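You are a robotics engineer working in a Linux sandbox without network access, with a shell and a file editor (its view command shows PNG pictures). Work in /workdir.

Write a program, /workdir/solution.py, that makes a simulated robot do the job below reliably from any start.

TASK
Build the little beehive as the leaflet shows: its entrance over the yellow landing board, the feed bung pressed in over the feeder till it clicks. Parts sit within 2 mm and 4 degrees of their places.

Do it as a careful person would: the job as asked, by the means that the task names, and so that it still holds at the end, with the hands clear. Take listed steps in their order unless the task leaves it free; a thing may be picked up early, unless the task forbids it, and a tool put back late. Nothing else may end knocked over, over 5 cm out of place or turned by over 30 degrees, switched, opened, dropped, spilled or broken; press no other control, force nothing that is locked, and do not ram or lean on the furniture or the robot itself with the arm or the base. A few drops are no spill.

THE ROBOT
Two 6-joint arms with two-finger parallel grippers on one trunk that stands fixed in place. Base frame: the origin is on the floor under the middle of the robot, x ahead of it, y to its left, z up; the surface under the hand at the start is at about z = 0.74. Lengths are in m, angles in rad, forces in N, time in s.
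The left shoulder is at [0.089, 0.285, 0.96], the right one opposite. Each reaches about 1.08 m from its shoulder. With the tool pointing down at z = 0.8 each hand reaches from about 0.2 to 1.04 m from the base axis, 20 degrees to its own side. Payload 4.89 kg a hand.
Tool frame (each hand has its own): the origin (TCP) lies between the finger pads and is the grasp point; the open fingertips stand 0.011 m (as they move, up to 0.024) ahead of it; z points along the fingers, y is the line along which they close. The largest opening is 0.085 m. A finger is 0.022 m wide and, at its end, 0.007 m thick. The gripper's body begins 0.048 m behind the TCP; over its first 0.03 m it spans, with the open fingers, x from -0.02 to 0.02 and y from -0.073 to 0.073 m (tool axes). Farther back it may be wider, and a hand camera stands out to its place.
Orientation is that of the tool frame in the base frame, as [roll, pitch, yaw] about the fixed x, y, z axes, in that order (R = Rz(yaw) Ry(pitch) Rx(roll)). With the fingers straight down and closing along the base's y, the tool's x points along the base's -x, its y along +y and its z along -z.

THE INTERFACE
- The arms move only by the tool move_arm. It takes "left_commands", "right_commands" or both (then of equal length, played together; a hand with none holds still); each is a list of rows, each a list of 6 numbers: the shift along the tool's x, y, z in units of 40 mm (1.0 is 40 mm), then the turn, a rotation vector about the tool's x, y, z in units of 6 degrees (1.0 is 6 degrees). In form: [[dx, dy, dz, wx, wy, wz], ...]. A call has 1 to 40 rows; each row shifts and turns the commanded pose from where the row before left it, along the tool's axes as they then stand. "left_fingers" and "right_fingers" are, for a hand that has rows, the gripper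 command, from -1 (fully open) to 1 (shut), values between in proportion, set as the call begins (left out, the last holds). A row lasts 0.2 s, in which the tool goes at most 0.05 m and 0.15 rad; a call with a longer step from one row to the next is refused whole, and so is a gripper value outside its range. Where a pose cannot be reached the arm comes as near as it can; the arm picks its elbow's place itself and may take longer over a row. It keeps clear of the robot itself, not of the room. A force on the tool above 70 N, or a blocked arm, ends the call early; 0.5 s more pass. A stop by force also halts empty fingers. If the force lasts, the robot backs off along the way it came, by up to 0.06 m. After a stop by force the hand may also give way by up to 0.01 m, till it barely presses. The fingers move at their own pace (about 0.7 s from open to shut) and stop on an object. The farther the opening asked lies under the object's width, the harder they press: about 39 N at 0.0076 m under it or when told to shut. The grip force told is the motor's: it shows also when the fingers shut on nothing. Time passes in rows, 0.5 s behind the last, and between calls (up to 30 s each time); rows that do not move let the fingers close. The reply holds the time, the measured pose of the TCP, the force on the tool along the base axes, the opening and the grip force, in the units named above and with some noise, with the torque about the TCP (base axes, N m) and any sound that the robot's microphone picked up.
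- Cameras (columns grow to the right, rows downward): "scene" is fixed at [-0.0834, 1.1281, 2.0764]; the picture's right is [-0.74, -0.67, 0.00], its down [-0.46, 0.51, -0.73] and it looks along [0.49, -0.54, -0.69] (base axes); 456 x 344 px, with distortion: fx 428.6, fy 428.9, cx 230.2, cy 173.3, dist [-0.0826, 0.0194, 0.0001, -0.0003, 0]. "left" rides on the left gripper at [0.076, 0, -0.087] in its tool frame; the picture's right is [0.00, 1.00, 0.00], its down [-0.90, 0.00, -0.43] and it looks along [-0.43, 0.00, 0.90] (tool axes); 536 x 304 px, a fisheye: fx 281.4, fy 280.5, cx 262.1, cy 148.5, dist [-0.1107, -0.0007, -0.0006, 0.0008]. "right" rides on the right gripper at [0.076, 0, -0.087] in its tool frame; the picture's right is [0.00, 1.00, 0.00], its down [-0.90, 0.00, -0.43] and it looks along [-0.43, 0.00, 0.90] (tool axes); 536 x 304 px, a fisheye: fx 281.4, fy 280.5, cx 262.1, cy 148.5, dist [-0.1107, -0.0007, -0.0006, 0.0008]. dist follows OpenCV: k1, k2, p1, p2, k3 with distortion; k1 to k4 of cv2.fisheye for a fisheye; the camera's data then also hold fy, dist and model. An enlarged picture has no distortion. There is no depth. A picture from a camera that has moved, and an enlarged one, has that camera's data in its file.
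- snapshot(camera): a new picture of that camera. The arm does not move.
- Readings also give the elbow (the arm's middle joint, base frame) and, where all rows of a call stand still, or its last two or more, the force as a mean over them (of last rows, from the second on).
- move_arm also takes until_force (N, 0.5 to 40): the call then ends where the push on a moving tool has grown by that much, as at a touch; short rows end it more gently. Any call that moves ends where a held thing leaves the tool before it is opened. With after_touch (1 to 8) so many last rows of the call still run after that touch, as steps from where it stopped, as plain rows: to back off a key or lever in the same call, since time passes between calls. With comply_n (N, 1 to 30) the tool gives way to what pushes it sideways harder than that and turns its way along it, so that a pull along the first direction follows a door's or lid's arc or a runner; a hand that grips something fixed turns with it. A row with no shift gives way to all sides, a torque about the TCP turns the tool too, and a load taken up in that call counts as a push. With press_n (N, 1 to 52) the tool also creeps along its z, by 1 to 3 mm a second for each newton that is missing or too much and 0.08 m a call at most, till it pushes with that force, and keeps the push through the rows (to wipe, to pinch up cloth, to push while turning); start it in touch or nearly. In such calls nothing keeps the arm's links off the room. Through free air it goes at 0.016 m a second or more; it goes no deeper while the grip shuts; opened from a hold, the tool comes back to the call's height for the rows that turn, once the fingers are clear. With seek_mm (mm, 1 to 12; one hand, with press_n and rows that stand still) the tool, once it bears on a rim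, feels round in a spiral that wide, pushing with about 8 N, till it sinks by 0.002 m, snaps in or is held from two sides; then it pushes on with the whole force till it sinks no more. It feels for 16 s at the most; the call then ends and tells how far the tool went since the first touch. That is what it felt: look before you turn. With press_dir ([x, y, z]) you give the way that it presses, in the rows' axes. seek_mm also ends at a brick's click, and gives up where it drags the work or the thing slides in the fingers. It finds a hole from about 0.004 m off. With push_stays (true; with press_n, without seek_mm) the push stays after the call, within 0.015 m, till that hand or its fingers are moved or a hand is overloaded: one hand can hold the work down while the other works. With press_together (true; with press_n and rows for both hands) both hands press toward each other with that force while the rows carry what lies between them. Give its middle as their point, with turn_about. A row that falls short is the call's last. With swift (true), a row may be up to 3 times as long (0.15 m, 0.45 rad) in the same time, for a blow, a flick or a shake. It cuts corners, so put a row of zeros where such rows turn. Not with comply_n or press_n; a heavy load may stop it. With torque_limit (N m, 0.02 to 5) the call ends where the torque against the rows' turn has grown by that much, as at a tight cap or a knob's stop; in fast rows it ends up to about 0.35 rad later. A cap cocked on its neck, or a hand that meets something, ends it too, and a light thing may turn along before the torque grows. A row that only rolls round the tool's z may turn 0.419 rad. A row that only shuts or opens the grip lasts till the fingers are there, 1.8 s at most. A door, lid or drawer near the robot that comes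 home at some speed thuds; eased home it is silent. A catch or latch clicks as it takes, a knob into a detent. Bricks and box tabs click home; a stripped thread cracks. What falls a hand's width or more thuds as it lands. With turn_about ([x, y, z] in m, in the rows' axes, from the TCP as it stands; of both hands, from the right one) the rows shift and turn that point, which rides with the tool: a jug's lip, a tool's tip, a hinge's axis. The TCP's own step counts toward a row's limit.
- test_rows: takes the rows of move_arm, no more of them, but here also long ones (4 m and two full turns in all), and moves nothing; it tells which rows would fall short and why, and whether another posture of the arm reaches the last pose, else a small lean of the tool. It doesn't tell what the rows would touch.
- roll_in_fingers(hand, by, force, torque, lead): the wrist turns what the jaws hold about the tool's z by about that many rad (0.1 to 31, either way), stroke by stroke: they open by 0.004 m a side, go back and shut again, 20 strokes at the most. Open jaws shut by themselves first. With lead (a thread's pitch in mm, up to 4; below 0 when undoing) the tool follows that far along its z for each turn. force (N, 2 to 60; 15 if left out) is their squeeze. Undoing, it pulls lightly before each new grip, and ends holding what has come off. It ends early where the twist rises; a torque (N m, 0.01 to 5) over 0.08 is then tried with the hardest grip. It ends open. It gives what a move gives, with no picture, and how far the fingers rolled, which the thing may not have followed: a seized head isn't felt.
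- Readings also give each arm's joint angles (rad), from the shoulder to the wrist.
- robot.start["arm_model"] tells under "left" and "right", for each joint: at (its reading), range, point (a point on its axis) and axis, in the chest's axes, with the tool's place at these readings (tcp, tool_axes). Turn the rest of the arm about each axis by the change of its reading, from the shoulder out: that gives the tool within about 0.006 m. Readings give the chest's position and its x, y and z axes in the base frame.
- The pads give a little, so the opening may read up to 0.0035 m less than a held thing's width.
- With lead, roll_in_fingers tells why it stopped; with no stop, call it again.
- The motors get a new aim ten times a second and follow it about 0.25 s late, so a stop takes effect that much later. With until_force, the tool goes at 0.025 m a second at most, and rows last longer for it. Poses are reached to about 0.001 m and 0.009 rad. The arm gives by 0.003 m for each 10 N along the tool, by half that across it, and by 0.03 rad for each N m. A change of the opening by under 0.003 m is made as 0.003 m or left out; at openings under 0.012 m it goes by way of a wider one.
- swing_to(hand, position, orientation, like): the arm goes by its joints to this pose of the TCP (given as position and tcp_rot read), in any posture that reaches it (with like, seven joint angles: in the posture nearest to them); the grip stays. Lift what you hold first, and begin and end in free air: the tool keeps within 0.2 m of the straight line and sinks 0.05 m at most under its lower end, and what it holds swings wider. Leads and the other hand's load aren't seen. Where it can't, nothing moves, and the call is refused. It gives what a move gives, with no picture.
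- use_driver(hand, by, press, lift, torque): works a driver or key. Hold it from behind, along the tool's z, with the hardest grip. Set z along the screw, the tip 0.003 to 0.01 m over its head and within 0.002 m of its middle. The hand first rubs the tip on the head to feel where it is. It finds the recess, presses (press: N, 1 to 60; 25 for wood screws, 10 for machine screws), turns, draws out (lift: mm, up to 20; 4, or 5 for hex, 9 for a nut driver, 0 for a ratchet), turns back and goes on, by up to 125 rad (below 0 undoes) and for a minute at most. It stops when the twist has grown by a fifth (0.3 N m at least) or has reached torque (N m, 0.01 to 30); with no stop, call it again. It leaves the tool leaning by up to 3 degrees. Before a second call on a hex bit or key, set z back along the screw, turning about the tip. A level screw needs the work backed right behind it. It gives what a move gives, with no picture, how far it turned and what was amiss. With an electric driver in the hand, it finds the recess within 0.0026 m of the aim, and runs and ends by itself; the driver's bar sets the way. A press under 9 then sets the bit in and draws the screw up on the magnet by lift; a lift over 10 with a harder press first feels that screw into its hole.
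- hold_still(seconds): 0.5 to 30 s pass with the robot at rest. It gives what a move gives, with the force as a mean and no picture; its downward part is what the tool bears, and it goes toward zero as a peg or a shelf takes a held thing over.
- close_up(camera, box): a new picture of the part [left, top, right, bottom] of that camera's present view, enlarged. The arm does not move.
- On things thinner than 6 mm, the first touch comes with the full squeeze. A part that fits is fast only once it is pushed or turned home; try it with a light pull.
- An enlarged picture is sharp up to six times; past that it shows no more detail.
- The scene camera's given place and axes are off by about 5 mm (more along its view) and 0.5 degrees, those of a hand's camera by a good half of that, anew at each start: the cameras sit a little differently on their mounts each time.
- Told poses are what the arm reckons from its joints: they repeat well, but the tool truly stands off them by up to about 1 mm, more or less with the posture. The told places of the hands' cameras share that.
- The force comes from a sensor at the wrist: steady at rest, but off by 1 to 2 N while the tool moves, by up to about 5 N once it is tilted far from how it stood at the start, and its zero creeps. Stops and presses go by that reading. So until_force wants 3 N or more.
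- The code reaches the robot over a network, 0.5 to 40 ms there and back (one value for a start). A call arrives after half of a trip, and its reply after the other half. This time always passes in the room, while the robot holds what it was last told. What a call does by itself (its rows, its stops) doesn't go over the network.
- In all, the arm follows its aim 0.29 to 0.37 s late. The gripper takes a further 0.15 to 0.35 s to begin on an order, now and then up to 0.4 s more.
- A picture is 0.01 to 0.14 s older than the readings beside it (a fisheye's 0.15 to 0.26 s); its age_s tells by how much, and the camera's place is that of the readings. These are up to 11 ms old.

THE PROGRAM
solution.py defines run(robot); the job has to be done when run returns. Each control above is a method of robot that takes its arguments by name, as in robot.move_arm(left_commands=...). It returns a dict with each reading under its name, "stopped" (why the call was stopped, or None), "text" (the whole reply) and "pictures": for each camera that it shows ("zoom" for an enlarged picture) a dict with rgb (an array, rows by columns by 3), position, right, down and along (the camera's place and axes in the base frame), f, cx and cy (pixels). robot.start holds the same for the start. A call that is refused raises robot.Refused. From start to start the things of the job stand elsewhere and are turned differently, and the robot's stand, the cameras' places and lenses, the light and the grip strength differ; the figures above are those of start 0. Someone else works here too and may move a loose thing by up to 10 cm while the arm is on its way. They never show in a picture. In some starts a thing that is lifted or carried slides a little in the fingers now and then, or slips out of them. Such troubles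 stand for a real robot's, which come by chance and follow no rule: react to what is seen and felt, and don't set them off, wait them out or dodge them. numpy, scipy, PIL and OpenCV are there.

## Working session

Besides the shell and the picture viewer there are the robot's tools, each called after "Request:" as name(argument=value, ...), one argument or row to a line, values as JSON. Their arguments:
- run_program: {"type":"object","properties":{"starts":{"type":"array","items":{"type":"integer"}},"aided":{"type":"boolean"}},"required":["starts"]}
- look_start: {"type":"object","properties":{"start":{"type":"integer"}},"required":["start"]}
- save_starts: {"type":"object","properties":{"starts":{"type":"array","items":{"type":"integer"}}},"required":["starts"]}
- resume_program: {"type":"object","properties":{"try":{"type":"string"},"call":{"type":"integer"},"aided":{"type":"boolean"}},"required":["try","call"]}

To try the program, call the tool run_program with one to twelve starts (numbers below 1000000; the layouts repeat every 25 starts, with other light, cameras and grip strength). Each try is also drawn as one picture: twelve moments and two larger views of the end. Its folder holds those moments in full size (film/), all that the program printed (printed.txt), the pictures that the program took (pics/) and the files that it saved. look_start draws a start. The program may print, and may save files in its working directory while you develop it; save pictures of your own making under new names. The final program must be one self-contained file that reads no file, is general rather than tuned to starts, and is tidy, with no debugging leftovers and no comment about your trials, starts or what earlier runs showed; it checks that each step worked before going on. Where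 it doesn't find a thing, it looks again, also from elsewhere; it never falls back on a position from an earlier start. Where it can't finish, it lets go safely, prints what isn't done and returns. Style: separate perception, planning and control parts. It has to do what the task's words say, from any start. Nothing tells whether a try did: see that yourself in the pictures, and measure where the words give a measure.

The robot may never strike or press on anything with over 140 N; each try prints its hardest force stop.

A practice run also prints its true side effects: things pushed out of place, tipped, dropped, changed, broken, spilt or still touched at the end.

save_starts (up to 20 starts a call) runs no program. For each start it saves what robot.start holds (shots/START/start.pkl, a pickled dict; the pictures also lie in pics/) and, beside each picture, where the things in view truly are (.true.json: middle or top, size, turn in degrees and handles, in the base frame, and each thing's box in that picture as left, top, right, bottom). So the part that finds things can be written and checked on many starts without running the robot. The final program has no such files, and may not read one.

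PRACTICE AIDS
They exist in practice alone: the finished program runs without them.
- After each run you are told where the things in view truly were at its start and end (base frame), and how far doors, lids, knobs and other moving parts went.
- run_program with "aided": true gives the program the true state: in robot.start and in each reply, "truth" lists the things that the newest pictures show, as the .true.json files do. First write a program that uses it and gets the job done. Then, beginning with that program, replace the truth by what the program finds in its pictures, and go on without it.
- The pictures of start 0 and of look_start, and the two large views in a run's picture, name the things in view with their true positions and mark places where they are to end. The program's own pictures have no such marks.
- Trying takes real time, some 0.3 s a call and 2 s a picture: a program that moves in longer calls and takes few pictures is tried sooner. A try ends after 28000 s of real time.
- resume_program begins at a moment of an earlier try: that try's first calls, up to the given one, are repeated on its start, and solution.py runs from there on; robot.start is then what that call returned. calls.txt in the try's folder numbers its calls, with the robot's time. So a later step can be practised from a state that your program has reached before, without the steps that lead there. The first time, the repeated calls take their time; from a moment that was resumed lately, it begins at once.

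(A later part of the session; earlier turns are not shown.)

```bash
cd /workdir; wc -l src/* dev/*.py; cat src/10_geometry.py src/20_shape.py src/21_parts.py
```

```text
   124 src/10_geometry.py
   150 src/20_shape.py
    62 src/21_parts.py
   128 src/22_catalogue.py
   323 src/30_vision.py
   133 src/31_search.py
   222 src/32_scene.py
    64 src/40_kinematics.py
   276 src/41_planner.py
   102 src/50_arms.py
   317 src/51_skills.py
   171 src/60_job.py
    85 dev/base.py
    26 dev/cal2.py
    16 dev/cal3.py
    35 dev/calib0.py
    57 dev/debug.py
    47 dev/dims.py
    12 dev/dims2.py
     8 dev/ed.py
    20 dev/exp_head.py
    14 dev/fing.py
    21 dev/fing2.py
    24 dev/fing3.py
    66 dev/load.py
    13 dev/mont.py
    65 dev/pl.py
    14 dev/refit.py
    21 dev/st.py
     9 dev/st2.py
    22 dev/v.py
    15 dev/v2.py
    25 dev/v3.py
     6 dev/z.py
  2693 total
"""Builds the little beehive of the leaflet with two arms.

The file has five parts: geometry, models of the parts, perception, planning and control.
Poses are 4x4 matrices in the base frame. The hive's frame has x along its long side towards the
feeder, y from the entrance to the back and z up.
"""
import contextlib
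import copy
import dataclasses
import functools
import itertools

import cv2
import numpy as np
from scipy.spatial.transform import Rotation

# ======================================================================================
# Geometry
# ======================================================================================

MM = 0.001
DEG = np.pi / 180
UP = np.array([0.0, 0.0, 1.0])
TOOL_DOWN = np.diag([-1.0, 1.0, -1.0])
TABLE_Z = 0.74
HANDS = ("left", "right")


def unit(v):
    return np.asarray(v, float) / np.linalg.norm(v)


def wrap(angle, period=2 * np.pi):
    return (angle + period / 2) % period - period / 2


def rot(vector):
    return cv2.Rodrigues(np.asarray(vector, float))[0]


def rot_x(angle):
    return rot([angle, 0, 0])


def rot_y(angle):
    return rot([0, angle, 0])


def rot_z(angle):
    return rot([0, 0, angle])


def rot_vector(matrix):
    return Rotation.from_matrix(matrix).as_rotvec()


def pose(position=(0, 0, 0), rotation=None):
    result = np.eye(4)
    result[:3, 3] = position
    if rotation is not None:
        result[:3, :3] = rotation
    return result


def flat_pose(x, y, yaw, z=TABLE_Z):
    return pose([x, y, z], rot_z(yaw))


def inverse(t):
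    return np.linalg.inv(t)


def apply(t, points):
    return np.asarray(points, float) @ t[:3, :3].T + t[:3, 3]


def shifted(t, shift):
    """The pose moved along the base axes."""
    return pose(t[:3, 3] + shift, t[:3, :3])


def nudged(t, change, pivot=None):
    """The pose shifted by change[:3] and turned by change[3:] about the pivot, in outer axes."""
    pivot = t[:3, 3] if pivot is None else pivot
    turn = rot(change[3:])
    return pose(pivot + turn @ (t[:3, 3] - pivot) + change[:3], turn @ t[:3, :3])


def yaw_of(t):
    return np.arctan2(t[1, 0], t[0, 0])


def tilt_of(t):
    return np.arccos(np.clip(t[2, 2], -1, 1))


def turn_between(a, b):
    return np.linalg.norm(rot_vector(a[:3, :3].T @ b[:3, :3]))


def distance(a, b):
    return np.linalg.norm(a[:3, 3] - b[:3, 3])


def blend(a, b, share):
    turn = rot_vector(a[:3, :3].T @ b[:3, :3])
    return pose(a[:3, 3] + share * (b[:3, 3] - a[:3, 3]), a[:3, :3] @ rot(share * turn))


def box_corners(low, high):
    return np.array(list(itertools.product(*zip(low, high))))


def rays_hit_boxes(starts, ends, low, high):
    """Which of the segments from starts to ends pass through any of the boxes."""
    way = np.broadcast_to(ends, starts.shape) - starts
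    way = np.where(np.abs(way) < 1e-9, 1e-9, way)
    enter, leave = 0.0, 1.0
    for k in range(3):
        a, b = ((side[:, k, None] - starts[:, k]) / way[:, k] for side in (low, high))
        enter, leave = np.maximum(enter, np.minimum(a, b)), np.minimum(leave, np.maximum(a, b))
    return (enter < leave).any(0)


# ======================================================================================
# Models of the parts
# ======================================================================================


class Shape:
    """A part made of boxes (x0, x1, y0, y1, z0, z1, material) and upright cylinders
    (x, y, radius, z0, z1, material), with round holes (x, y, radius, z0, z1). All in mm."""

    def __init__(self, boxes=(), cylinders=(), holes=(), spacing=3.0):
        self.boxes = list(boxes)
        self.cylinders = [(np.array(c[:5]) * MM, c[5]) for c in cylinders]
        self.holes = [np.array(h) * MM for h in holes]
        self.box_low = np.array([b[0:6:2] for b in boxes], float).reshape(-1, 3) * MM
        self.box_high = np.array([b[1:6:2] for b in boxes], float).reshape(-1, 3) * MM
        self.box_material = [b[6] for b in boxes]
        lows, highs = list(self.box_low), list(self.box_high)
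        for (x, y, r, z0, z1), _ in self.cylinders:
            for a, b in ((0.96, 0.25), (0.25, 0.96), (0.82, 0.55), (0.55, 0.82)):
                lows.append([x - a * r, y - b * r, z0])
                highs.append([x + a * r, y + b * r, z1])
        self.low, self.high = np.array(lows), np.array(highs)
        self.corners = box_corners(self.low.min(0), self.high.max(0))
        self.centre = self.corners.mean(0)
        self.radius = np.linalg.norm(self.corners[0] - self.centre)
        self.spacing = spacing * MM

    def material_at(self, points):
        """The material at each point, '' in the air. Later boxes lie over earlier ones."""
        result = np.full(len(points), "", dtype="U8")
        for low, high, material in zip(self.box_low, self.box_high, self.box_material):
            result[((points > low) & (points < high)).all(1)] = material
        for (x, y, r, z0, z1), material in self.cylinders + [(h, "") for h in self.holes]:
            within = np.hypot(points[:, 0] - x, points[:, 1] - y) < r
            result[within & (points[:, 2] > z0) & (points[:, 2] < z1)] = material
        return result

    def edges(self):
        """Points and tangents along the creases and the borders between colours."""
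        points, tangents, firsts, seconds = [], [], [], []
        axes, spacing = np.eye(3), self.spacing
        for (low, high), k in itertools.product(zip(self.box_low, self.box_high), range(3)):
            i, j = (k + 1) % 3, (k + 2) % 3
            count = int((high[k] - low[k]) / spacing)
            along = low[k] + (np.arange(count) + 0.5) * (high[k] - low[k]) / max(count, 1)
            for a, b, t in itertools.product((low[i], high[i]), (low[j], high[j]), along):
                points.append(a * axes[i] + b * axes[j] + t * axes[k])
                tangents.append(axes[k]), firsts.append(axes[i]), seconds.append(axes[j])
        for x, y, r, z0, z1 in [c for c, _ in self.cylinders] + self.holes:
            angles = np.linspace(0, 2 * np.pi, max(16, int(4 * np.pi * r / spacing)), endpoint=False)
            for z, angle in itertools.product((z0, z1), angles):
                out = np.array([np.cos(angle), np.sin(angle), 0])
                points.append(np.array([x, y, z]) + r * out)
                tangents.append(np.cross(UP, out)), firsts.append(out), seconds.append(UP)
        points, tangents, firsts, seconds = map(np.array, (points, tangents, firsts, seconds))
        around = np.array([self.material_at(points + 0.05 * MM * (a * firsts + b * seconds))
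                           for a, b in ((1, 1), (1, -1), (-1, -1), (-1, 1))])
        solid = around != ""
        flush = (solid.sum(0) == 2) & (solid[0] != solid[2])
        one_colour = ((around == np.sort(around, axis=0)[-1]) | ~solid).all(0)
        keep = np.flatnonzero(solid.any(0) & ~solid.all(0) & ~(flush & one_colour))
        grain = np.where(np.abs(tangents[keep]) > 0.999, 0.8 * spacing, 0.3 * MM)
        keys = np.c_[np.round(points[keep] / grain), np.round(tangents[keep])]
        keep = keep[np.sort(np.unique(keys, axis=0, return_index=True)[1])]
        return points[keep], tangents[keep]

    def skin(self):
        """Points spread over the faces, with their normals and materials."""
        points, normals = [], []
        for (low, high), k, sign in itertools.product(zip(self.box_low, self.box_high), range(3), (-1, 1)):
            counts = np.maximum(1, ((high - low) / (2.5 * self.spacing)).astype(int))
            ticks = [low[i] + (np.arange(counts[i]) + 0.5) * (high[i] - low[i]) / counts[i] for i in range(3)]
            ticks[k] = [high[k] if sign > 0 else low[k]]
            points += itertools.product(*ticks)
            normals += [sign * np.eye(3)[k]] * (len(points) - len(normals))
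        for ((x, y, r, z0, z1), _), angle in itertools.product(self.cylinders, np.arange(12) * np.pi / 6):
            out = np.array([np.cos(angle), np.sin(angle), 0])
            for share, z, normal in ((0.6, z1, UP), (0.6, z0, -UP), (1.0, (z0 + z1) / 2, out)):
                points.append(np.array([x, y, z]) + share * r * out)
                normals.append(normal)
        points, normals = np.array(points), np.array(normals)
        materials = self.material_at(points - 0.05 * MM * normals)
        keep = (materials != "") & (self.material_at(points + 0.05 * MM * normals) == "")
        return points[keep], normals[keep], materials[keep]

    def patches(self, eye):
        """Points on the faces that are seen from the eye, and their materials."""
        points, normals, materials = self.skin
        sight = eye - points
        seen = (sight * normals).sum(1) > 0.3 * np.linalg.norm(sight, axis=1)
        seen[seen] = ~self.hides(points[seen], eye, -0.15 * MM)
        return points[seen], materials[seen]

    def outline(self, eye):
        """Edge points and their tangents that are seen from the eye, all in the part's frame."""
        points, tangents = [self.edges[0]], [self.edges[1]]
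        for (x, y, r, z0, z1), _ in self.cylinders:
            away = np.hypot(eye[0] - x, eye[1] - y)
            if away > 1.5 * r:
                heights = np.arange(z0 + 1.5 * MM, z1 - MM, 1.5 * MM)
                for side in (-1, 1):
                    angle = np.arctan2(eye[1] - y, eye[0] - x) + side * np.arccos(r / away)
                    rim = np.array([x + r * np.cos(angle), y + r * np.sin(angle), 0])
                    points.append(rim + np.outer(heights, UP))
                    tangents.append(np.tile(UP, (len(heights), 1)))
        points, tangents = np.vstack(points), np.vstack(tangents)
        seen = ~self.hides(points, eye, -0.15 * MM)
        return points[seen], tangents[seen]

    def hides(self, points, eye, margin=0.0):
        return rays_hit_boxes(points, eye, self.low - margin, self.high + margin)


def gap(a, place_a, b, place_b, enough=0.05):
    """About how far two shapes are apart, below 0 where they overlap. Only exact up to `enough`."""
    relative = inverse(place_a) @ place_b
    corners = apply(relative, b.corners)
    apart = np.maximum(corners.min(0) - a.high, a.low - corners.max(0)).max(1)
    near = apart < enough
    if not near.any():
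        return apart.min()
    turn = relative[:3, :3]
    axes = np.vstack([np.eye(3), turn.T, np.cross(np.eye(3)[:, None], turn.T).reshape(9, 3)])
    lengths = np.linalg.norm(axes, axis=1)
    axes = (axes[lengths > 1e-3] / lengths[lengths > 1e-3, None]).T
    middle_a, middle_b = (a.low + a.high)[near] / 2 @ axes, apply(relative, (b.low + b.high) / 2) @ axes
    half_a, half_b = (a.high - a.low)[near] / 2 @ np.abs(axes), (b.high - b.low) / 2 @ np.abs(turn.T @ axes)
    return (np.abs(middle_a[:, None] - middle_b) - half_a[:, None] - half_b).max(2).min()


def height_over_table(shape, place):
    """How far the shape's lowest point is over the table."""
    upward = place[2, :3]
    return np.minimum(shape.low * upward, shape.high * upward).sum(1).min() + place[2, 3] - TABLE_Z


def joined(parts):
    """One shape from the boxes of several; parts lists each shape with its offset in mm."""
    return Shape([(b[0] + x, b[1] + x, b[2] + y, b[3] + y, b[4] + z, b[5] + z, b[6])
                  for shape, (x, y, z) in parts for b in shape.boxes])


def mirrored(boxes, axis):
    """The boxes together with their mirror images along the axis."""
    images = [b[:2 * axis] + (-b[2 * axis + 1], -b[2 * axis]) + b[2 * axis + 2:] for b in boxes]
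    return list(boxes) + images


FLOOR = Shape([(-97, 97, -67, 67, 0, 14, "wood"), (-91.5, -7.5, -105, -67, 0, 14, "yellow"),
               (-70, 18, -22, 22, 13, 14, "black"), (-84, -77, -54, 54, 14, 20, "wood"),
               (25.5, 84, -54, 54, 14, 20, "wood")] + mirrored([(-77, 25.5, 29.2, 54, 14, 20, "wood")], 1))
MESH = Shape([(-50, 50, -28, 28, 0, 4, "steel"), (-44, 44, -22, 22, 3, 4, "grid"), (-19, 19, -3, 3, 4, 18, "steel")])
BODY = Shape(mirrored([(85, 97, -67, 67, 0, 110, "blue")], 0)
             + mirrored([(-85, 85, 61.5, 67, 95, 110, "blue"), (-85, 85, 55, 67, 16, 95, "blue"),
                         (-85, -71.5, 55, 61.5, 95, 110, "wood"), (-52.5, -35.5, 55, 61.5, 95, 110, "wood"),
                         (-16.5, 0.5, 55, 61.5, 95, 110, "wood"), (19.5, 85, 55, 61.5, 95, 110, "wood"),
                         (30.4, 34.2, 51, 55, 7, 104, "wood"), (41.8, 45.6, 51, 55, 7, 104, "wood")], 1)
             + [(-85, 85, 55, 67, 0, 16, "blue"), (-85, -67.5, -67, -55, 0, 16, "blue"),
                (-31.5, 85, -67, -55, 0, 16, "blue"),
                (-83.6, -77.3, -74, -67, 0, 51, "wood"), (-21.7, -15.4, -74, -67, 0, 51, "wood"),
                (-83.6, -71.3, -78, -74, 0, 50, "wood"), (-27.7, -15.4, -78, -74, 0, 50, "wood")])
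SLIDE = Shape([(-27, 27, -3, 3, 0, 74, "red"), (-8.7, 8.7, -20, -3, 56, 74, "red")]
              + [(x - 0.9, x + 0.9, -3, 3, 4, 16, "slot") for x in np.linspace(-15, 15, 7)], spacing=2)
DIVISION = Shape([(-3, 3, -54, 54, 0, 97, "wood"), (-3, 3, -34, 34, 62, 90, "zinc")]
                 + mirrored([(-3, 3, 3, 29, z - 2.1, z + 2.1, "black") for z in (68, 76, 84)], 1), spacing=1.5)
FEEDER = Shape(mirrored([(16, 19, -52, 52, 3, 96, "white")], 0) + mirrored([(-16, 16, 49, 52, 3, 96, "white")], 1)
               + [(-16, 16, -3, 3, 76, 96, "white"), (-17.5, 17.5, -50.5, 50.5, 0, 3, "white")])
FRAME = Shape([(-9, 9, -60.5, 60.5, 73, 81, "wood"), (-1, 1, -42, 42, 6, 73, "wax"), (-7.5, 7.5, -42, 42, 0, 6, "wood")]
              + mirrored([(-7.5, 7.5, 42, 48, 0, 73, "wood")], 1))
CROWN = Shape([(-97, 97, -67, 67, 4, 12, "wood"), (-84, 84, -54, 54, 0, 4, "wood"), (0, 12, -58, 58, 12, 30, "wood")]
              + mirrored([(88, 97, -58, 58, 12, 30, "wood")], 0) + mirrored([(-97, 97, 58, 67, 12, 30, "wood")], 1),
              holes=[(-44, 0, 7.2, -1, 12), (60.2, 0, 14.3, -1, 12)])
BUNG = Shape(cylinders=[(0, 0, 14, 0, 11, "wood"), (0, 0, 17.8, 11, 27, "brown")], spacing=2)
PLUG = Shape(cylinders=[(0, 0, 4.6, 0, 8, "wax"), (0, 0, 6.8, 8, 19, "wood"), (0, 0, 10.8, 19, 35, "orange")], spacing=2)
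ROOF = Shape([(-106, 106, -76, 76, 0, 30, "green"), (-60, 60, -7, 7, 30, 48, "wood")])
RACK = Shape([(-107, 107, -48, 48, 0, 8, "wood")]
             + [(x - 3, x + 3, -50, 50, 8, 22, "wood") for x in (-104, -89, -61.5, -38.5, -15.5, 7.5, 30.5, 53.5, 80, 96)])
BLOCK = Shape([(-24, 24, -50, 50, 0, 24, "wood")], cylinders=[(0, 22, 14.6, 23, 24.1, "black"), (0, -28, 7.5, 23, 24.1, "black")])
LEAFLET_FOOT = Shape([(0, 8, -212, 212, 0, 1, "white")])
LEAFLET = Shape([(25 * k, 200 - 25 * k, -212, 212, 0, 68 * (k + 1), "white") for k in range(4)])


def fingertip_ahead(opening):
    """How far the fingertips stand ahead of the TCP; the fingers swing on links."""
    return np.sqrt(0.0575 ** 2 - (opening / 2 - 0.0055) ** 2) - 0.033


@functools.lru_cache(maxsize=None)
def _hand_shape(opening_mm, with_camera):
    half, tip = opening_mm / 2, fingertip_ahead(opening_mm * MM) / MM
    knuckle = max(half + 32, 64)
    finger = [(-11, 11, half, half + 7.5, tip - 38, tip), (-8, 8, half + 7.5, half + 13.5, tip - 38, tip - 6),
              (-13, 13, half + 1, half + 22, tip - 45, tip - 33), (-14, 14, half, half + 32, tip - 58, tip - 38),
              (-20, 20, half * 0.6, knuckle, -78, tip - 54)]
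    trunk = [(-20, 20, -38, 38, -78, -50), (-38, 38, -45, 45, -142, -72), (-45, 45, -45, 45, -190, -142),
             (-60, 60, -60, 60, -305, -190)]
    camera = [(58, 104, -22, 22, -122, -78), (30, 70, -12, 12, -135, -100)] if with_camera else []
    return Shape([box + ("hand",) for box in mirrored(finger, 1) + trunk + camera])


def hand_shape(opening, with_camera=True):
    """The gripper and the wrist in the tool's frame."""
    return _hand_shape(int(round(opening / MM)), with_camera)


OPEN_PADS = Shape(mirrored([(-10.8, 4, 42.9, 43.1, -22, 10.8, "hand"), (10.8, 11, 43.9, 49.4, -26.4, 8, "hand"),
                            (6.2, 11, 43.9, 49.4, -26.4, -26.2, "hand")], 1), spacing=1)
CAMERA_IN_TOOL = pose([0.076, 0, -0.087], rot_y(-25.5 * DEG) @ rot_z(90 * DEG))
```

```bash
cd /workdir; cat src/22_catalogue.py src/30_vision.py
```

```text
@dataclasses.dataclass(eq=False)
class Grip:
    """A way to hold a part. Only a `balanced` grip can lift it; the others can drag it.
    A `shallow` grip is taken with the fingertips right down on the part."""
    tool: np.ndarray
    width: float
    opening: float
    cost: float
    balanced: bool
    shallow: bool


def pinch(point, closing, width, play=12, tilts=(0, 15, 30, 45), down=(0, 0, -1), cost=0.0, balanced=True,
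          shallow=False):
    """Grips that close along `closing` on something `width` mm wide. They come from `down`, or tilted
    from it about the closing line, and their fingertips go as deep as the point (mm)."""
    grips, down = [], np.array(down, float)
    for tilt, side in itertools.product({sign * t * DEG for t in tilts for sign in (1, -1)}, (1, -1)):
        across = side * np.array(closing, float)
        along = rot(tilt * across) @ down
        tip = (np.array(point) - down * (11 * abs(np.sin(tilt)) + 6 * np.cos(tilt)) + 6 * along) * MM
        tool = pose(tip - along * fingertip_ahead(width * MM), np.c_[np.cross(across, along), across, along])
        effort = cost + 3 * tilt ** 2 + abs(tilt) * (6 if shallow else 1)
        grips.append(Grip(tool, width * MM, min(width + play, 85) * MM, effort, balanced, shallow))
    return grips


def pinch_round(height, width):
    closings = [(np.cos(angle), np.sin(angle), 0) for angle in np.arange(6) * np.pi / 6]
    return [grip for closing in closings for grip in pinch((0, 0, height), closing, width, tilts=(0, 15, 30))]


def lying(shape, rotation=None, lift=0.0):
    """The shape's pose over the table's top when it rests on it, turned like this, with its middle at the origin."""
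    place = pose(rotation=rotation)
    middle = apply(place, shape.centre)
    return shifted(place, [-middle[0], -middle[1], lift - height_over_table(shape, shifted(place, TABLE_Z * UP))])


@dataclasses.dataclass(eq=False)
class Kind:
    """A kind of part. `turns` is in how many turns about its z it looks the same, `rests` are the ways it
    lies, and `mass` (kg) is given where it matters."""
    name: str
    shape: Shape
    turns: int = 1
    grips: list = ()
    rests: list = ()
    mass: float = 0.0

    def __post_init__(self):
        self.rests = list(self.rests) or [lying(self.shape)]

    def alike(self, place):
        return [place @ pose(rotation=rot_z(2 * np.pi * k / self.turns)) for k in range(self.turns)]


X, Y, ROUND = (1, 0, 0), (0, 1, 0), 12
RACK_BED = 8

HIVE_FLOOR = Kind("floor", FLOOR, mass=0.23, grips=sum(
    [pinch((2, y, 14.6), Y, 24.8, tilts=(0, 10), shallow=True) for y in (-41.6, 41.6)]
    + [pinch((x, y, 14.6), Y, 24.8, balanced=False, shallow=True) for x in (-56, 2) for y in (-41.6, 41.6)]
    + [pinch((x, y, 14.6), X, width, balanced=False, shallow=True) for x, width in ((54.7, 58.5), (-80.5, 7))
       for y in (-10, 10)], []))
MESH_SCREEN = Kind("mesh screen", MESH, 2, pinch((0, 0, 6), Y, 6, tilts=(0, 15, 30)))
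HIVE_BODY = Kind("body", BODY, mass=0.45, grips=sum(
    [pinch((0, y, 80), Y, 12, play=20) for y in (-61, 61)]
    + [pinch((x, 0, 80), X, 12, play=20, cost=0.6) for x in (-91, 91)]
    + [pinch((x, y, 85), Y, 12, play=20, balanced=False) for x in (-62, 62) for y in (-61, 61)]
    + [pinch((x, y, 85), X, 12, play=20, balanced=False) for x in (-91, 91) for y in (-30, 30)], []))
ENTRANCE_SLIDE = Kind("entrance slide", SLIDE, grips=sum(
    [pinch((0, y, z), X, 54, play, (0, 15, 30), (0, -1, 0), abs(z - 32) / 20 + (y + 7) / 8 + 2 / play)
     for y in (-7, -3.5) for z in (14, 24, 32, 42) for play in (7, 14)]
    + [pinch((0, y, 58), X, 17.4, tilts=(0, 10, 20), cost=(-16 - y) / 10) for y in (-16, -19)]
    + [pinch((0, -5, 65), X, 17.4, down=Y, tilts=(0, 25, 50), cost=1)], []),
    rests=[lying(SLIDE, rot_x(tilt * DEG)) for tilt in (73, 50, 95, -90)] + [lying(SLIDE, lift=RACK_BED * MM)])
DIVISION_BOARD = Kind("division board", DIVISION, 2, pinch((0, 0, 80), X, 6, tilts=(0, 15, 30)),
                      [lying(DIVISION, lift=RACK_BED * MM)])
FONDANT_FEEDER = Kind("feeder", FEEDER, 2, pinch((0, 0, 78), Y, 6, 16, tilts=(0, 10)))
WAX_FRAME = Kind("wax frame", FRAME, 2, pinch((0, 0, 73), X, 18, 10, tilts=(0, 15, 30)), [lying(FRAME, lift=RACK_BED * MM)])
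CROWN_BOARD = Kind("crown board", CROWN, grips=pinch((6, 0, 14.5), X, 12, 16, tilts=(0, 15, 30)))
FEED_BUNG = Kind("feed bung", BUNG, ROUND, pinch_round(14, 35.6))
CELL_PLUG = Kind("cell plug", PLUG, ROUND, pinch_round(22, 21.6))
HIVE_ROOF = Kind("roof", ROOF, 2, pinch((0, 0, 32), Y, 14, 16)
                 + sum([pinch((x, 0, 32), Y, 14, 16, balanced=False) for x in (-45, 45)], []))
FRAME_RACK, BUNG_BLOCK, LEAFLET_STAND = Kind("rack", RACK), Kind("bung block", BLOCK), Kind("leaflet", LEAFLET)

RACK_SLOTS = [(DIVISION_BOARD, 88), (WAX_FRAME, 42), (WAX_FRAME, -4), (WAX_FRAME, -50)]
FULL_RACK = joined([(RACK, (0, 0, 0))] + [(kind.shape, (x, 0, RACK_BED)) for kind, x in RACK_SLOTS])


@dataclasses.dataclass(eq=False)
class Step:
    """A step of the leaflet: the part goes to `seat` in the frame of the part `host`, coming down the
    last `depth` within it. It may be let go up to `drop` above its seat. All in mm.

    A part that `covers` its host hides it from the hand's camera. One with a `stand_off` is held that far
    aside while it is measured. One that `clicks` has to be pressed home."""
    kind: Kind
    host: Kind
    seat: tuple
    depth: float
    drop: float = 0.0
    covers: bool = False
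    stand_off: tuple = (0, 0, 0)
    clicks: bool = False

    def goals(self, host):
        return self.kind.alike(host @ pose(np.array(self.seat) * MM))


STEPS = [
    Step(MESH_SCREEN, HIVE_FLOOR, (-25.8, 0, 14), 6),
    Step(HIVE_BODY, HIVE_FLOOR, (0, 0, 14), 6, covers=True),
    Step(ENTRANCE_SLIDE, HIVE_BODY, (-49.5, -70.5, 0), 51, stand_off=(0, -6, 0)),
    Step(DIVISION_BOARD, HIVE_BODY, (38, 0, 6), 104),
    Step(FONDANT_FEEDER, HIVE_BODY, (65.4, 0, 6), 104),
    Step(WAX_FRAME, HIVE_BODY, (10, 0, 22), 88, 11),
    Step(WAX_FRAME, HIVE_BODY, (-26, 0, 22), 88, 11),
    Step(WAX_FRAME, HIVE_BODY, (-62, 0, 22), 88, 11),
    Step(CROWN_BOARD, HIVE_BODY, (0, 0, 106), 4, covers=True),
    Step(FEED_BUNG, CROWN_BOARD, (60.2, 0, 1), 11, clicks=True),
    Step(CELL_PLUG, CROWN_BOARD, (-44, 0, -7), 19),
    Step(HIVE_ROOF, CROWN_BOARD, (0, 0, 8), 22, covers=True),
]


# ======================================================================================
# Perception: pictures and fitting models to their edges
# ======================================================================================


# Colour of each material against the table's: log red/green, log green/blue and log brightness,
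# then how far each of the three may stray.
TONES = {
    "table": (0.0, 0.0, 0.0, 0.05, 0.07, 0.6), "wood": (0.09, 0.07, 0.0, 0.055, 0.085, 0.7),
    "orange": (0.37, 0.48, -0.15, 0.12, 0.16, 0.7), "red": (0.67, 0.03, -0.4, 0.17, 0.14, 0.8),
    "slot": (0.58, 0.0, -0.8, 0.25, 0.15, 0.5), "brown": (0.21, 0.06, -0.5, 0.06, 0.08, 0.4),
    "white": (-0.13, -0.13, 0.3, 0.045, 0.06, 0.7), "blue": (-0.38, -0.35, -0.4, 0.12, 0.12, 0.8),
    "green": (-0.4, 0.02, -0.5, 0.11, 0.12, 0.7), "yellow": (0.04, 0.77, -0.1, 0.08, 0.2, 0.7),
    "wax": (0.18, 0.75, -0.7, 0.13, 0.35, 0.9), "steel": (-0.19, -0.24, 0.3, 0.05, 0.06, 0.6),
    "grid": (-0.18, -0.21, 0.0, 0.045, 0.055, 0.5), "black": (0.02, 0.03, -1.0, 0.18, 0.25, 0.45),
    "zinc": (0.0, 0.0, -0.6, 0.15, 0.2, 0.6),
}


class Camera:
    """What has been learnt about a camera: how it sits on its mount and how it sees the table."""

    def __init__(self):
        self.mount = np.eye(4)
        self.table_tone = np.array([0.21, 0.32, 0.0])


class View:
    """A picture from a hand's camera, with the tool's pose and the opening at which it was taken."""

    def __init__(self, picture, source, hand, tool, opening):
        self.source, self.hand, self.tool, self.opening = source, hand, tool, opening
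        self.told = tool @ CAMERA_IN_TOOL
        self.focal = np.array([picture["f"], picture.get("fy", picture["f"])])
        self.middle = np.array([picture["cx"], picture["cy"]])
        self.model, self.dist = picture.get("model"), picture.get("dist")
        self.rgb = picture["rgb"]
        self.hidden = [(hand_shape(opening, False), tool)]
        self._gradients = {}

    @property
    def camera(self):
        return self.told @ self.source.mount

    @property
    def eye(self):
        return self.camera[:3, 3]

    def project(self, points, camera=None):
        local = apply(inverse(self.camera if camera is None else camera), points)
        flat, depth = local[..., :2], local[..., 2:]
        if self.model == "fisheye":
            radius = np.linalg.norm(flat, axis=-1, keepdims=True) + 1e-12
            angle = np.minimum(np.arctan2(radius, depth), 1.6)
            flat = flat / radius * angle * (1 + sum(k * angle ** (2 * i + 2) for i, k in enumerate(self.dist)))
        else:
            flat = flat / np.maximum(depth, 1e-4)
        return flat * self.focal + self.middle

    def covers(self, pixels, border=3):
        rows, columns = self.rgb.shape[:2]
        inside = (pixels > border).all(-1) & (pixels < [columns - 1 - border, rows - 1 - border]).all(-1)
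        if self.model == "fisheye":
            inside &= np.linalg.norm((pixels - self.middle) / self.focal, axis=-1) < 0.88
        return inside

    def sees(self, points, skip=None):
        """Which points are in the picture and not behind any of the things in `hidden`."""
        seen = self.covers(self.project(points))
        for shape, place in self.hidden:
            if shape is not skip and seen.any():
                back = inverse(place)
                seen[seen] = ~shape.hides(apply(back, points[seen]), apply(back, self.eye), MM)
        return seen

    def slant(self, point):
        """How far from straight down the camera looks at the point."""
        return np.arccos(unit(self.eye - point)[2])

    def pixels_per_metre(self, point):
        local = apply(inverse(self.camera), point)
        return self.focal[0] / (np.linalg.norm(local) if self.model == "fisheye" else max(local[2], 0.02))

    def gradients(self, blur):
        """Column and row gradients of the logarithm of each colour."""
        blur = max(0.8, round(blur * 2) / 2)
        if blur not in self._gradients:
            image = np.log(cv2.GaussianBlur(self.rgb.astype(np.float32), (0, 0), blur) + 0.2 * self.rgb.mean())
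            grey = image.mean(2, keepdims=True)
            image = (grey + 2.0 * (image - grey)).astype(np.float32)
            self._gradients[blur] = [cv2.Sobel(image, cv2.CV_32F, *d, ksize=1) * blur for d in ((1, 0), (0, 1))]
        return self._gradients[blur]

    def tones(self):
        """The picture as log red/green, log green/blue and log brightness against the usual one."""
        image = np.log(cv2.GaussianBlur(self.rgb.astype(np.float32), (0, 0), 0.9) + 3)
        rows, columns = image.shape[:2]
        brightness = image.mean(2)
        brightness -= np.percentile(brightness[:3 * rows // 4, columns // 6:5 * columns // 6], 60)
        return np.dstack([image[..., 0] - image[..., 1], image[..., 1] - image[..., 2], brightness])

    def likeness(self, tones, material):
        """From 0 to 1, how well tones of this picture match the material."""
        usual, stray = np.reshape(TONES[material], (2, 3))
        off = (tones - np.float32(self.source.table_tone + usual)) / np.float32(stray)
        return np.exp(np.square(off) @ np.full(3, -0.5, np.float32))


def sample(image, pixels):
    """Bilinear samples of the image at pixels of the shape (rows, columns, 2)."""
    return cv2.remap(image, np.ascontiguousarray(pixels, np.float32), None, cv2.INTER_LINEAR)


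class EdgeProfiles:
    """Edge strength across each visible model edge of one part in one view."""
    STEP = 0.5

    def __init__(self, view, shape, place, reach, most=1500):
        self.view = view
        points, tangents = shape.outline(apply(inverse(place), view.eye))
        seen = view.sees(apply(place, points), skip=shape)
        seen = np.flatnonzero(seen)[::seen.sum() // most + 1]
        points, tangents = points[seen], tangents[seen]
        pixels = view.project(apply(place, points))
        along = view.project(apply(place, points + MM * tangents)) - pixels
        self.scale = view.pixels_per_metre(apply(place, shape.centre))
        length = np.linalg.norm(along, axis=1)
        long_enough = length > 0.25 * MM * self.scale
        self.points, self.tangents, self.pixels = points[long_enough], tangents[long_enough], pixels[long_enough]
        along = along[long_enough] / length[long_enough, None]
        self.share = self._shares()
        self.normals = along[:, ::-1] * [1, -1]
        half = int(max(reach * self.scale, 3) / self.STEP) + 1
        self.offsets = np.arange(-half, half + 1) * self.STEP
        self.strength = np.zeros((len(self.points), len(self.offsets)), np.float32)
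        if len(self.points):
            gx, gy = view.gradients(0.2 * MM * self.scale)
            line = self.pixels[:, None] + self.offsets[:, None] * self.normals[:, None]
            spread = max(1.0, 0.8 * MM * self.scale)
            nx, ny = self.normals[:, 0, None, None], self.normals[:, 1, None, None]
            across = sum(nx * sample(gx, line + k * spread * along[:, None])
                         + ny * sample(gy, line + k * spread * along[:, None]) for k in (-1, 0, 1)) / 3
            self.strength = np.linalg.norm(across, axis=2)
        self._find_peaks()

    def _shares(self):
        """The weight of each point. The points of one edge err together, so a long edge counts little more than a short one."""
        lines = np.round(np.c_[np.cross(self.points, self.tangents) / (0.1 * MM), 10 * np.abs(self.tangents)])
        _, line, counts = np.unique(lines, axis=0, return_inverse=True, return_counts=True)
        return 1 / (0.4 + counts[line.ravel()] / 14)

    def _find_peaks(self):
        before, here, after = self.strength[:, :-2], self.strength[:, 1:-1], self.strength[:, 2:]
        is_peak = (here > before) & (here >= after) & (here > 0.015)
        self.peak_weight = np.where(is_peak, here ** 2 / (here ** 2 + 0.06 ** 2), 0.0)
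        bend = np.minimum(before - 2 * here + after, -1e-9)
        self.peak_offset = self.offsets[1:-1] + self.STEP * np.clip(0.5 * (before - after) / bend, -1, 1)

    def moved(self, place, camera=None):
        """How far each edge point lies along its normal from where it was sampled, in pixels."""
        return ((self.view.project(apply(place, self.points), camera) - self.pixels) * self.normals).sum(1)

    def pull(self, moved, spread):
        """For each edge point the offset of the picture's edge that it belongs to, and a weight."""
        sigma = max(spread * self.scale, 0.6)
        weights = self.peak_weight * np.exp(-0.5 * ((self.peak_offset - moved[:, None]) / sigma) ** 2)
        total = weights.sum(1)
        return (weights * self.peak_offset).sum(1) / (total + 1e-9), total / (total + 0.25), sigma

    def equations(self, moved_at, x, spread):
        """Normal equations for the step from x that brings the edge points onto the picture's edges."""
        moved, slopes = slopes_of(moved_at, x)
        target, weight, sigma = self.pull(moved, spread)
        weighted = slopes * weight * self.share * 0.25 / sigma ** 2
        return weighted @ slopes.T, weighted @ (target - moved)

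    def closeness(self, spread):
        """For each edge point and offset, from 0 to 1, how clearly the picture has an edge near there."""
        sigma = max(spread * self.scale, 0.7) / self.STEP
        padded = np.pad(self.peak_weight, ((0, 0), (1, 1)))
        result = padded.copy()
        for k in range(1, min(int(2.5 * sigma) + 1, padded.shape[1])):
            faded = padded * np.exp(-0.5 * (k / sigma) ** 2)
            result[:, k:] = np.maximum(result[:, k:], faded[:, :-k])
            result[:, :-k] = np.maximum(result[:, :-k], faded[:, k:])
        return result

    def look_up(self, table, moved):
        columns = np.clip(np.round((moved - self.offsets[0]) / self.STEP).astype(int), 0, len(self.offsets) - 1)
        return table[np.arange(len(table)), columns]


SCHEDULE = ((3 * MM, 1.0 * MM), (2 * MM, 0.5 * MM))


def leeway_of(shifts, turns):
    """How far a pose may be off: three shifts in mm and three turns in degrees."""
    return np.r_[np.multiply(shifts, MM), np.multiply(turns, DEG)]


STANDING = leeway_of((9, 9, 0.15), (0.05, 0.05, 6))
STANDING_NEAR = leeway_of((3, 3, 0.15), (0.05, 0.05, 2))


def slopes_of(moved_at, x):
    moved = moved_at(x)
    return moved, np.array([moved_at(x + d) - moved for d in 1e-5 * np.eye(len(x))]) / 1e-5


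def likeliest_change(profiles, placed, leeway):
    """Tries many changes within the leeway, then ever nearer to the best, with the edges' motion taken as linear."""
    random = np.random.default_rng(0)
    motions = [slopes_of(lambda x: edges.moved(placed(x)), np.zeros(6)) for edges in profiles]
    tries = np.vstack([np.zeros(6), random.uniform(-1, 1, (3000, 6))])
    for spread, scatter in ((1.2 * MM, 0.12), (0.8 * MM, 0.05), (0.5 * MM, 0.0)):
        score = sum(edges.look_up(edges.closeness(spread), moved + (tries * leeway) @ slopes) @ edges.share
                    for edges, (moved, slopes) in zip(profiles, motions))
        best = tries[np.argsort(-score * (1 - 0.01 * (tries ** 2).sum(1)))[:25]]
        tries = np.vstack([best, np.repeat(best, 40, axis=0) + scatter * random.normal(size=(1000, 6))])
    return best[0] * leeway


def edge_quality(shape, place, views):
    """From about 0 for chance to 1, how well the shape's edges lie on those of the pictures."""
    here, chance, shares = [], [], []
    for edges in (EdgeProfiles(view, shape, place, 5 * MM) for view in views):
        table = edges.closeness(0.5 * MM)
        here.extend(edges.look_up(table, np.zeros(len(table))))
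        chance.extend(table.mean(1))
        shares.extend(edges.share)
    if len(here) <= 12:
        return 0.0
    here, chance = np.average([here, chance], axis=1, weights=shares)
    return (here - chance) / (1 - chance)


def fit_pose(shape, start, views, leeway, pivot=None, axes=np.eye(3)):
    """The pose within the leeway of start at which the shape's edges lie on those of the pictures.

    The leeway counts along the axes and about the pivot."""
    pivot = apply(start, shape.centre) if pivot is None else pivot

    def placed(x):
        return nudged(start, np.r_[axes @ x[:3], axes @ x[3:]], pivot)

    reach = min(np.linalg.norm(leeway[:3]) + shape.radius * leeway[3:].max(), 25 * MM)
    change = likeliest_change([EdgeProfiles(view, shape, start, reach, most=350) for view in views], placed, leeway)
    for reach, spread in SCHEDULE:
        profiles = [EdgeProfiles(view, shape, placed(change), reach) for view in views]
        for _ in range(5):
            normal, right = np.diag(leeway ** -2.0), -change / leeway ** 2
            for edges in profiles:
                matrix, vector = edges.equations(lambda x: edges.moved(placed(x)), change, spread)
                normal, right = normal + matrix, right + vector
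            change = change + 1.3 * np.linalg.solve(normal, right)
    return placed(change)


def locate_camera(views):
    """Corrects where a hand's camera sits on its mount, from how it sees the pads of the wide open fingers."""
    views = [copy.copy(view) for view in views]
    for view in views:
        view.hidden, view.told = [], CAMERA_IN_TOOL
    camera = views[0].camera
    rough = fit_pose(OPEN_PADS, np.eye(4), views, leeway_of((8, 8, 13), (0.2, 0.2, 0.4)), camera[:3, 3], camera[:3, :3])
    fits = [fit_pose(OPEN_PADS, shifted(rough, slid * MM * UP), views, leeway_of((1, 1, 1), (0.05, 0.05, 0.3)))
            for slid in (-6, -3, 0, 3, 6)]
    pads = max(fits, key=lambda place: edge_quality(OPEN_PADS, place, views))
    views[0].source.mount = inverse(CAMERA_IN_TOOL) @ inverse(pads) @ camera


def calibrate(standing, views):
    """Corrects how the hand cameras are turned on their mounts, from pictures of parts that stand on the table.

    standing: a list of [shape, pose]; the poses are refined along with the cameras."""
    sources = list({id(view.source): view.source for view in views}.values())
    leeway = np.r_[np.tile(leeway_of((0.03, 0.03, 0.06), (0.3, 0.3, 0.1)), len(sources)),
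                   np.tile([20 * MM, 20 * MM, 10 * DEG], len(standing))]
    mounts, places = [source.mount for source in sources], [place for _, place in standing]

    def mounted(c, x):
        return mounts[c] @ nudged(np.eye(4), x, inverse(CAMERA_IN_TOOL)[:3, 3])

    def placed(k, x):
        return nudged(places[k], np.array([x[0], x[1], 0, 0, 0, x[2]]))

    change = np.zeros(len(leeway))
    for reach, spread in ((9 * MM, 4 * MM), (7 * MM, 3 * MM), (5 * MM, 2 * MM)) + SCHEDULE + SCHEDULE[-1:]:
        pairs = []
        for (k, (shape, place)), view in itertools.product(enumerate(standing), views):
            if view.covers(view.project(apply(place, shape.centre))) and view.slant(place[:3, 3]) < 50 * DEG:
                c = sources.index(view.source)
                slots = np.r_[6 * c + np.arange(6), 6 * len(sources) + 3 * k + np.arange(3)]
                pairs.append((EdgeProfiles(view, shape, place, reach), c, k, slots))
        for _ in range(3):
            normal, right = np.diag(leeway ** -2.0), -change / leeway ** 2
            for edges, c, k, slots in pairs:
                matrix, vector = edges.equations(
                    lambda x: edges.moved(placed(k, x[6:]), edges.view.told @ mounted(c, x[:6])), change[slots], spread)
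                normal[np.ix_(slots, slots)] += matrix
                right[slots] += vector
            change = change + 1.3 * np.linalg.solve(normal, right)
        for c, source in enumerate(sources):
            source.mount = mounted(c, change[6 * c:6 * c + 6])
        for k, entry in enumerate(standing):
            entry[1] = placed(k, change[6 * len(sources) + 3 * k:])


def colour_match(shape, place, views):
    """From 0 to 1, how well the faces of the shape have their colours in the pictures."""
    matches = {}
    for view in views:
        points, materials = shape.patches(apply(inverse(place), view.eye))
        points = apply(place, points)
        seen = view.sees(points, skip=shape)
        for material in np.unique(materials[seen]):
            tones = sample(view.tones, view.project(points[seen & (materials == material)])[None])[0]
            matches.setdefault(material, []).extend(view.likeness(tones, material))
    weights = [np.sqrt(len(values)) for values in matches.values()]
    return np.average([np.mean(values) for values in matches.values()], weights=weights) if matches else 0.0
```

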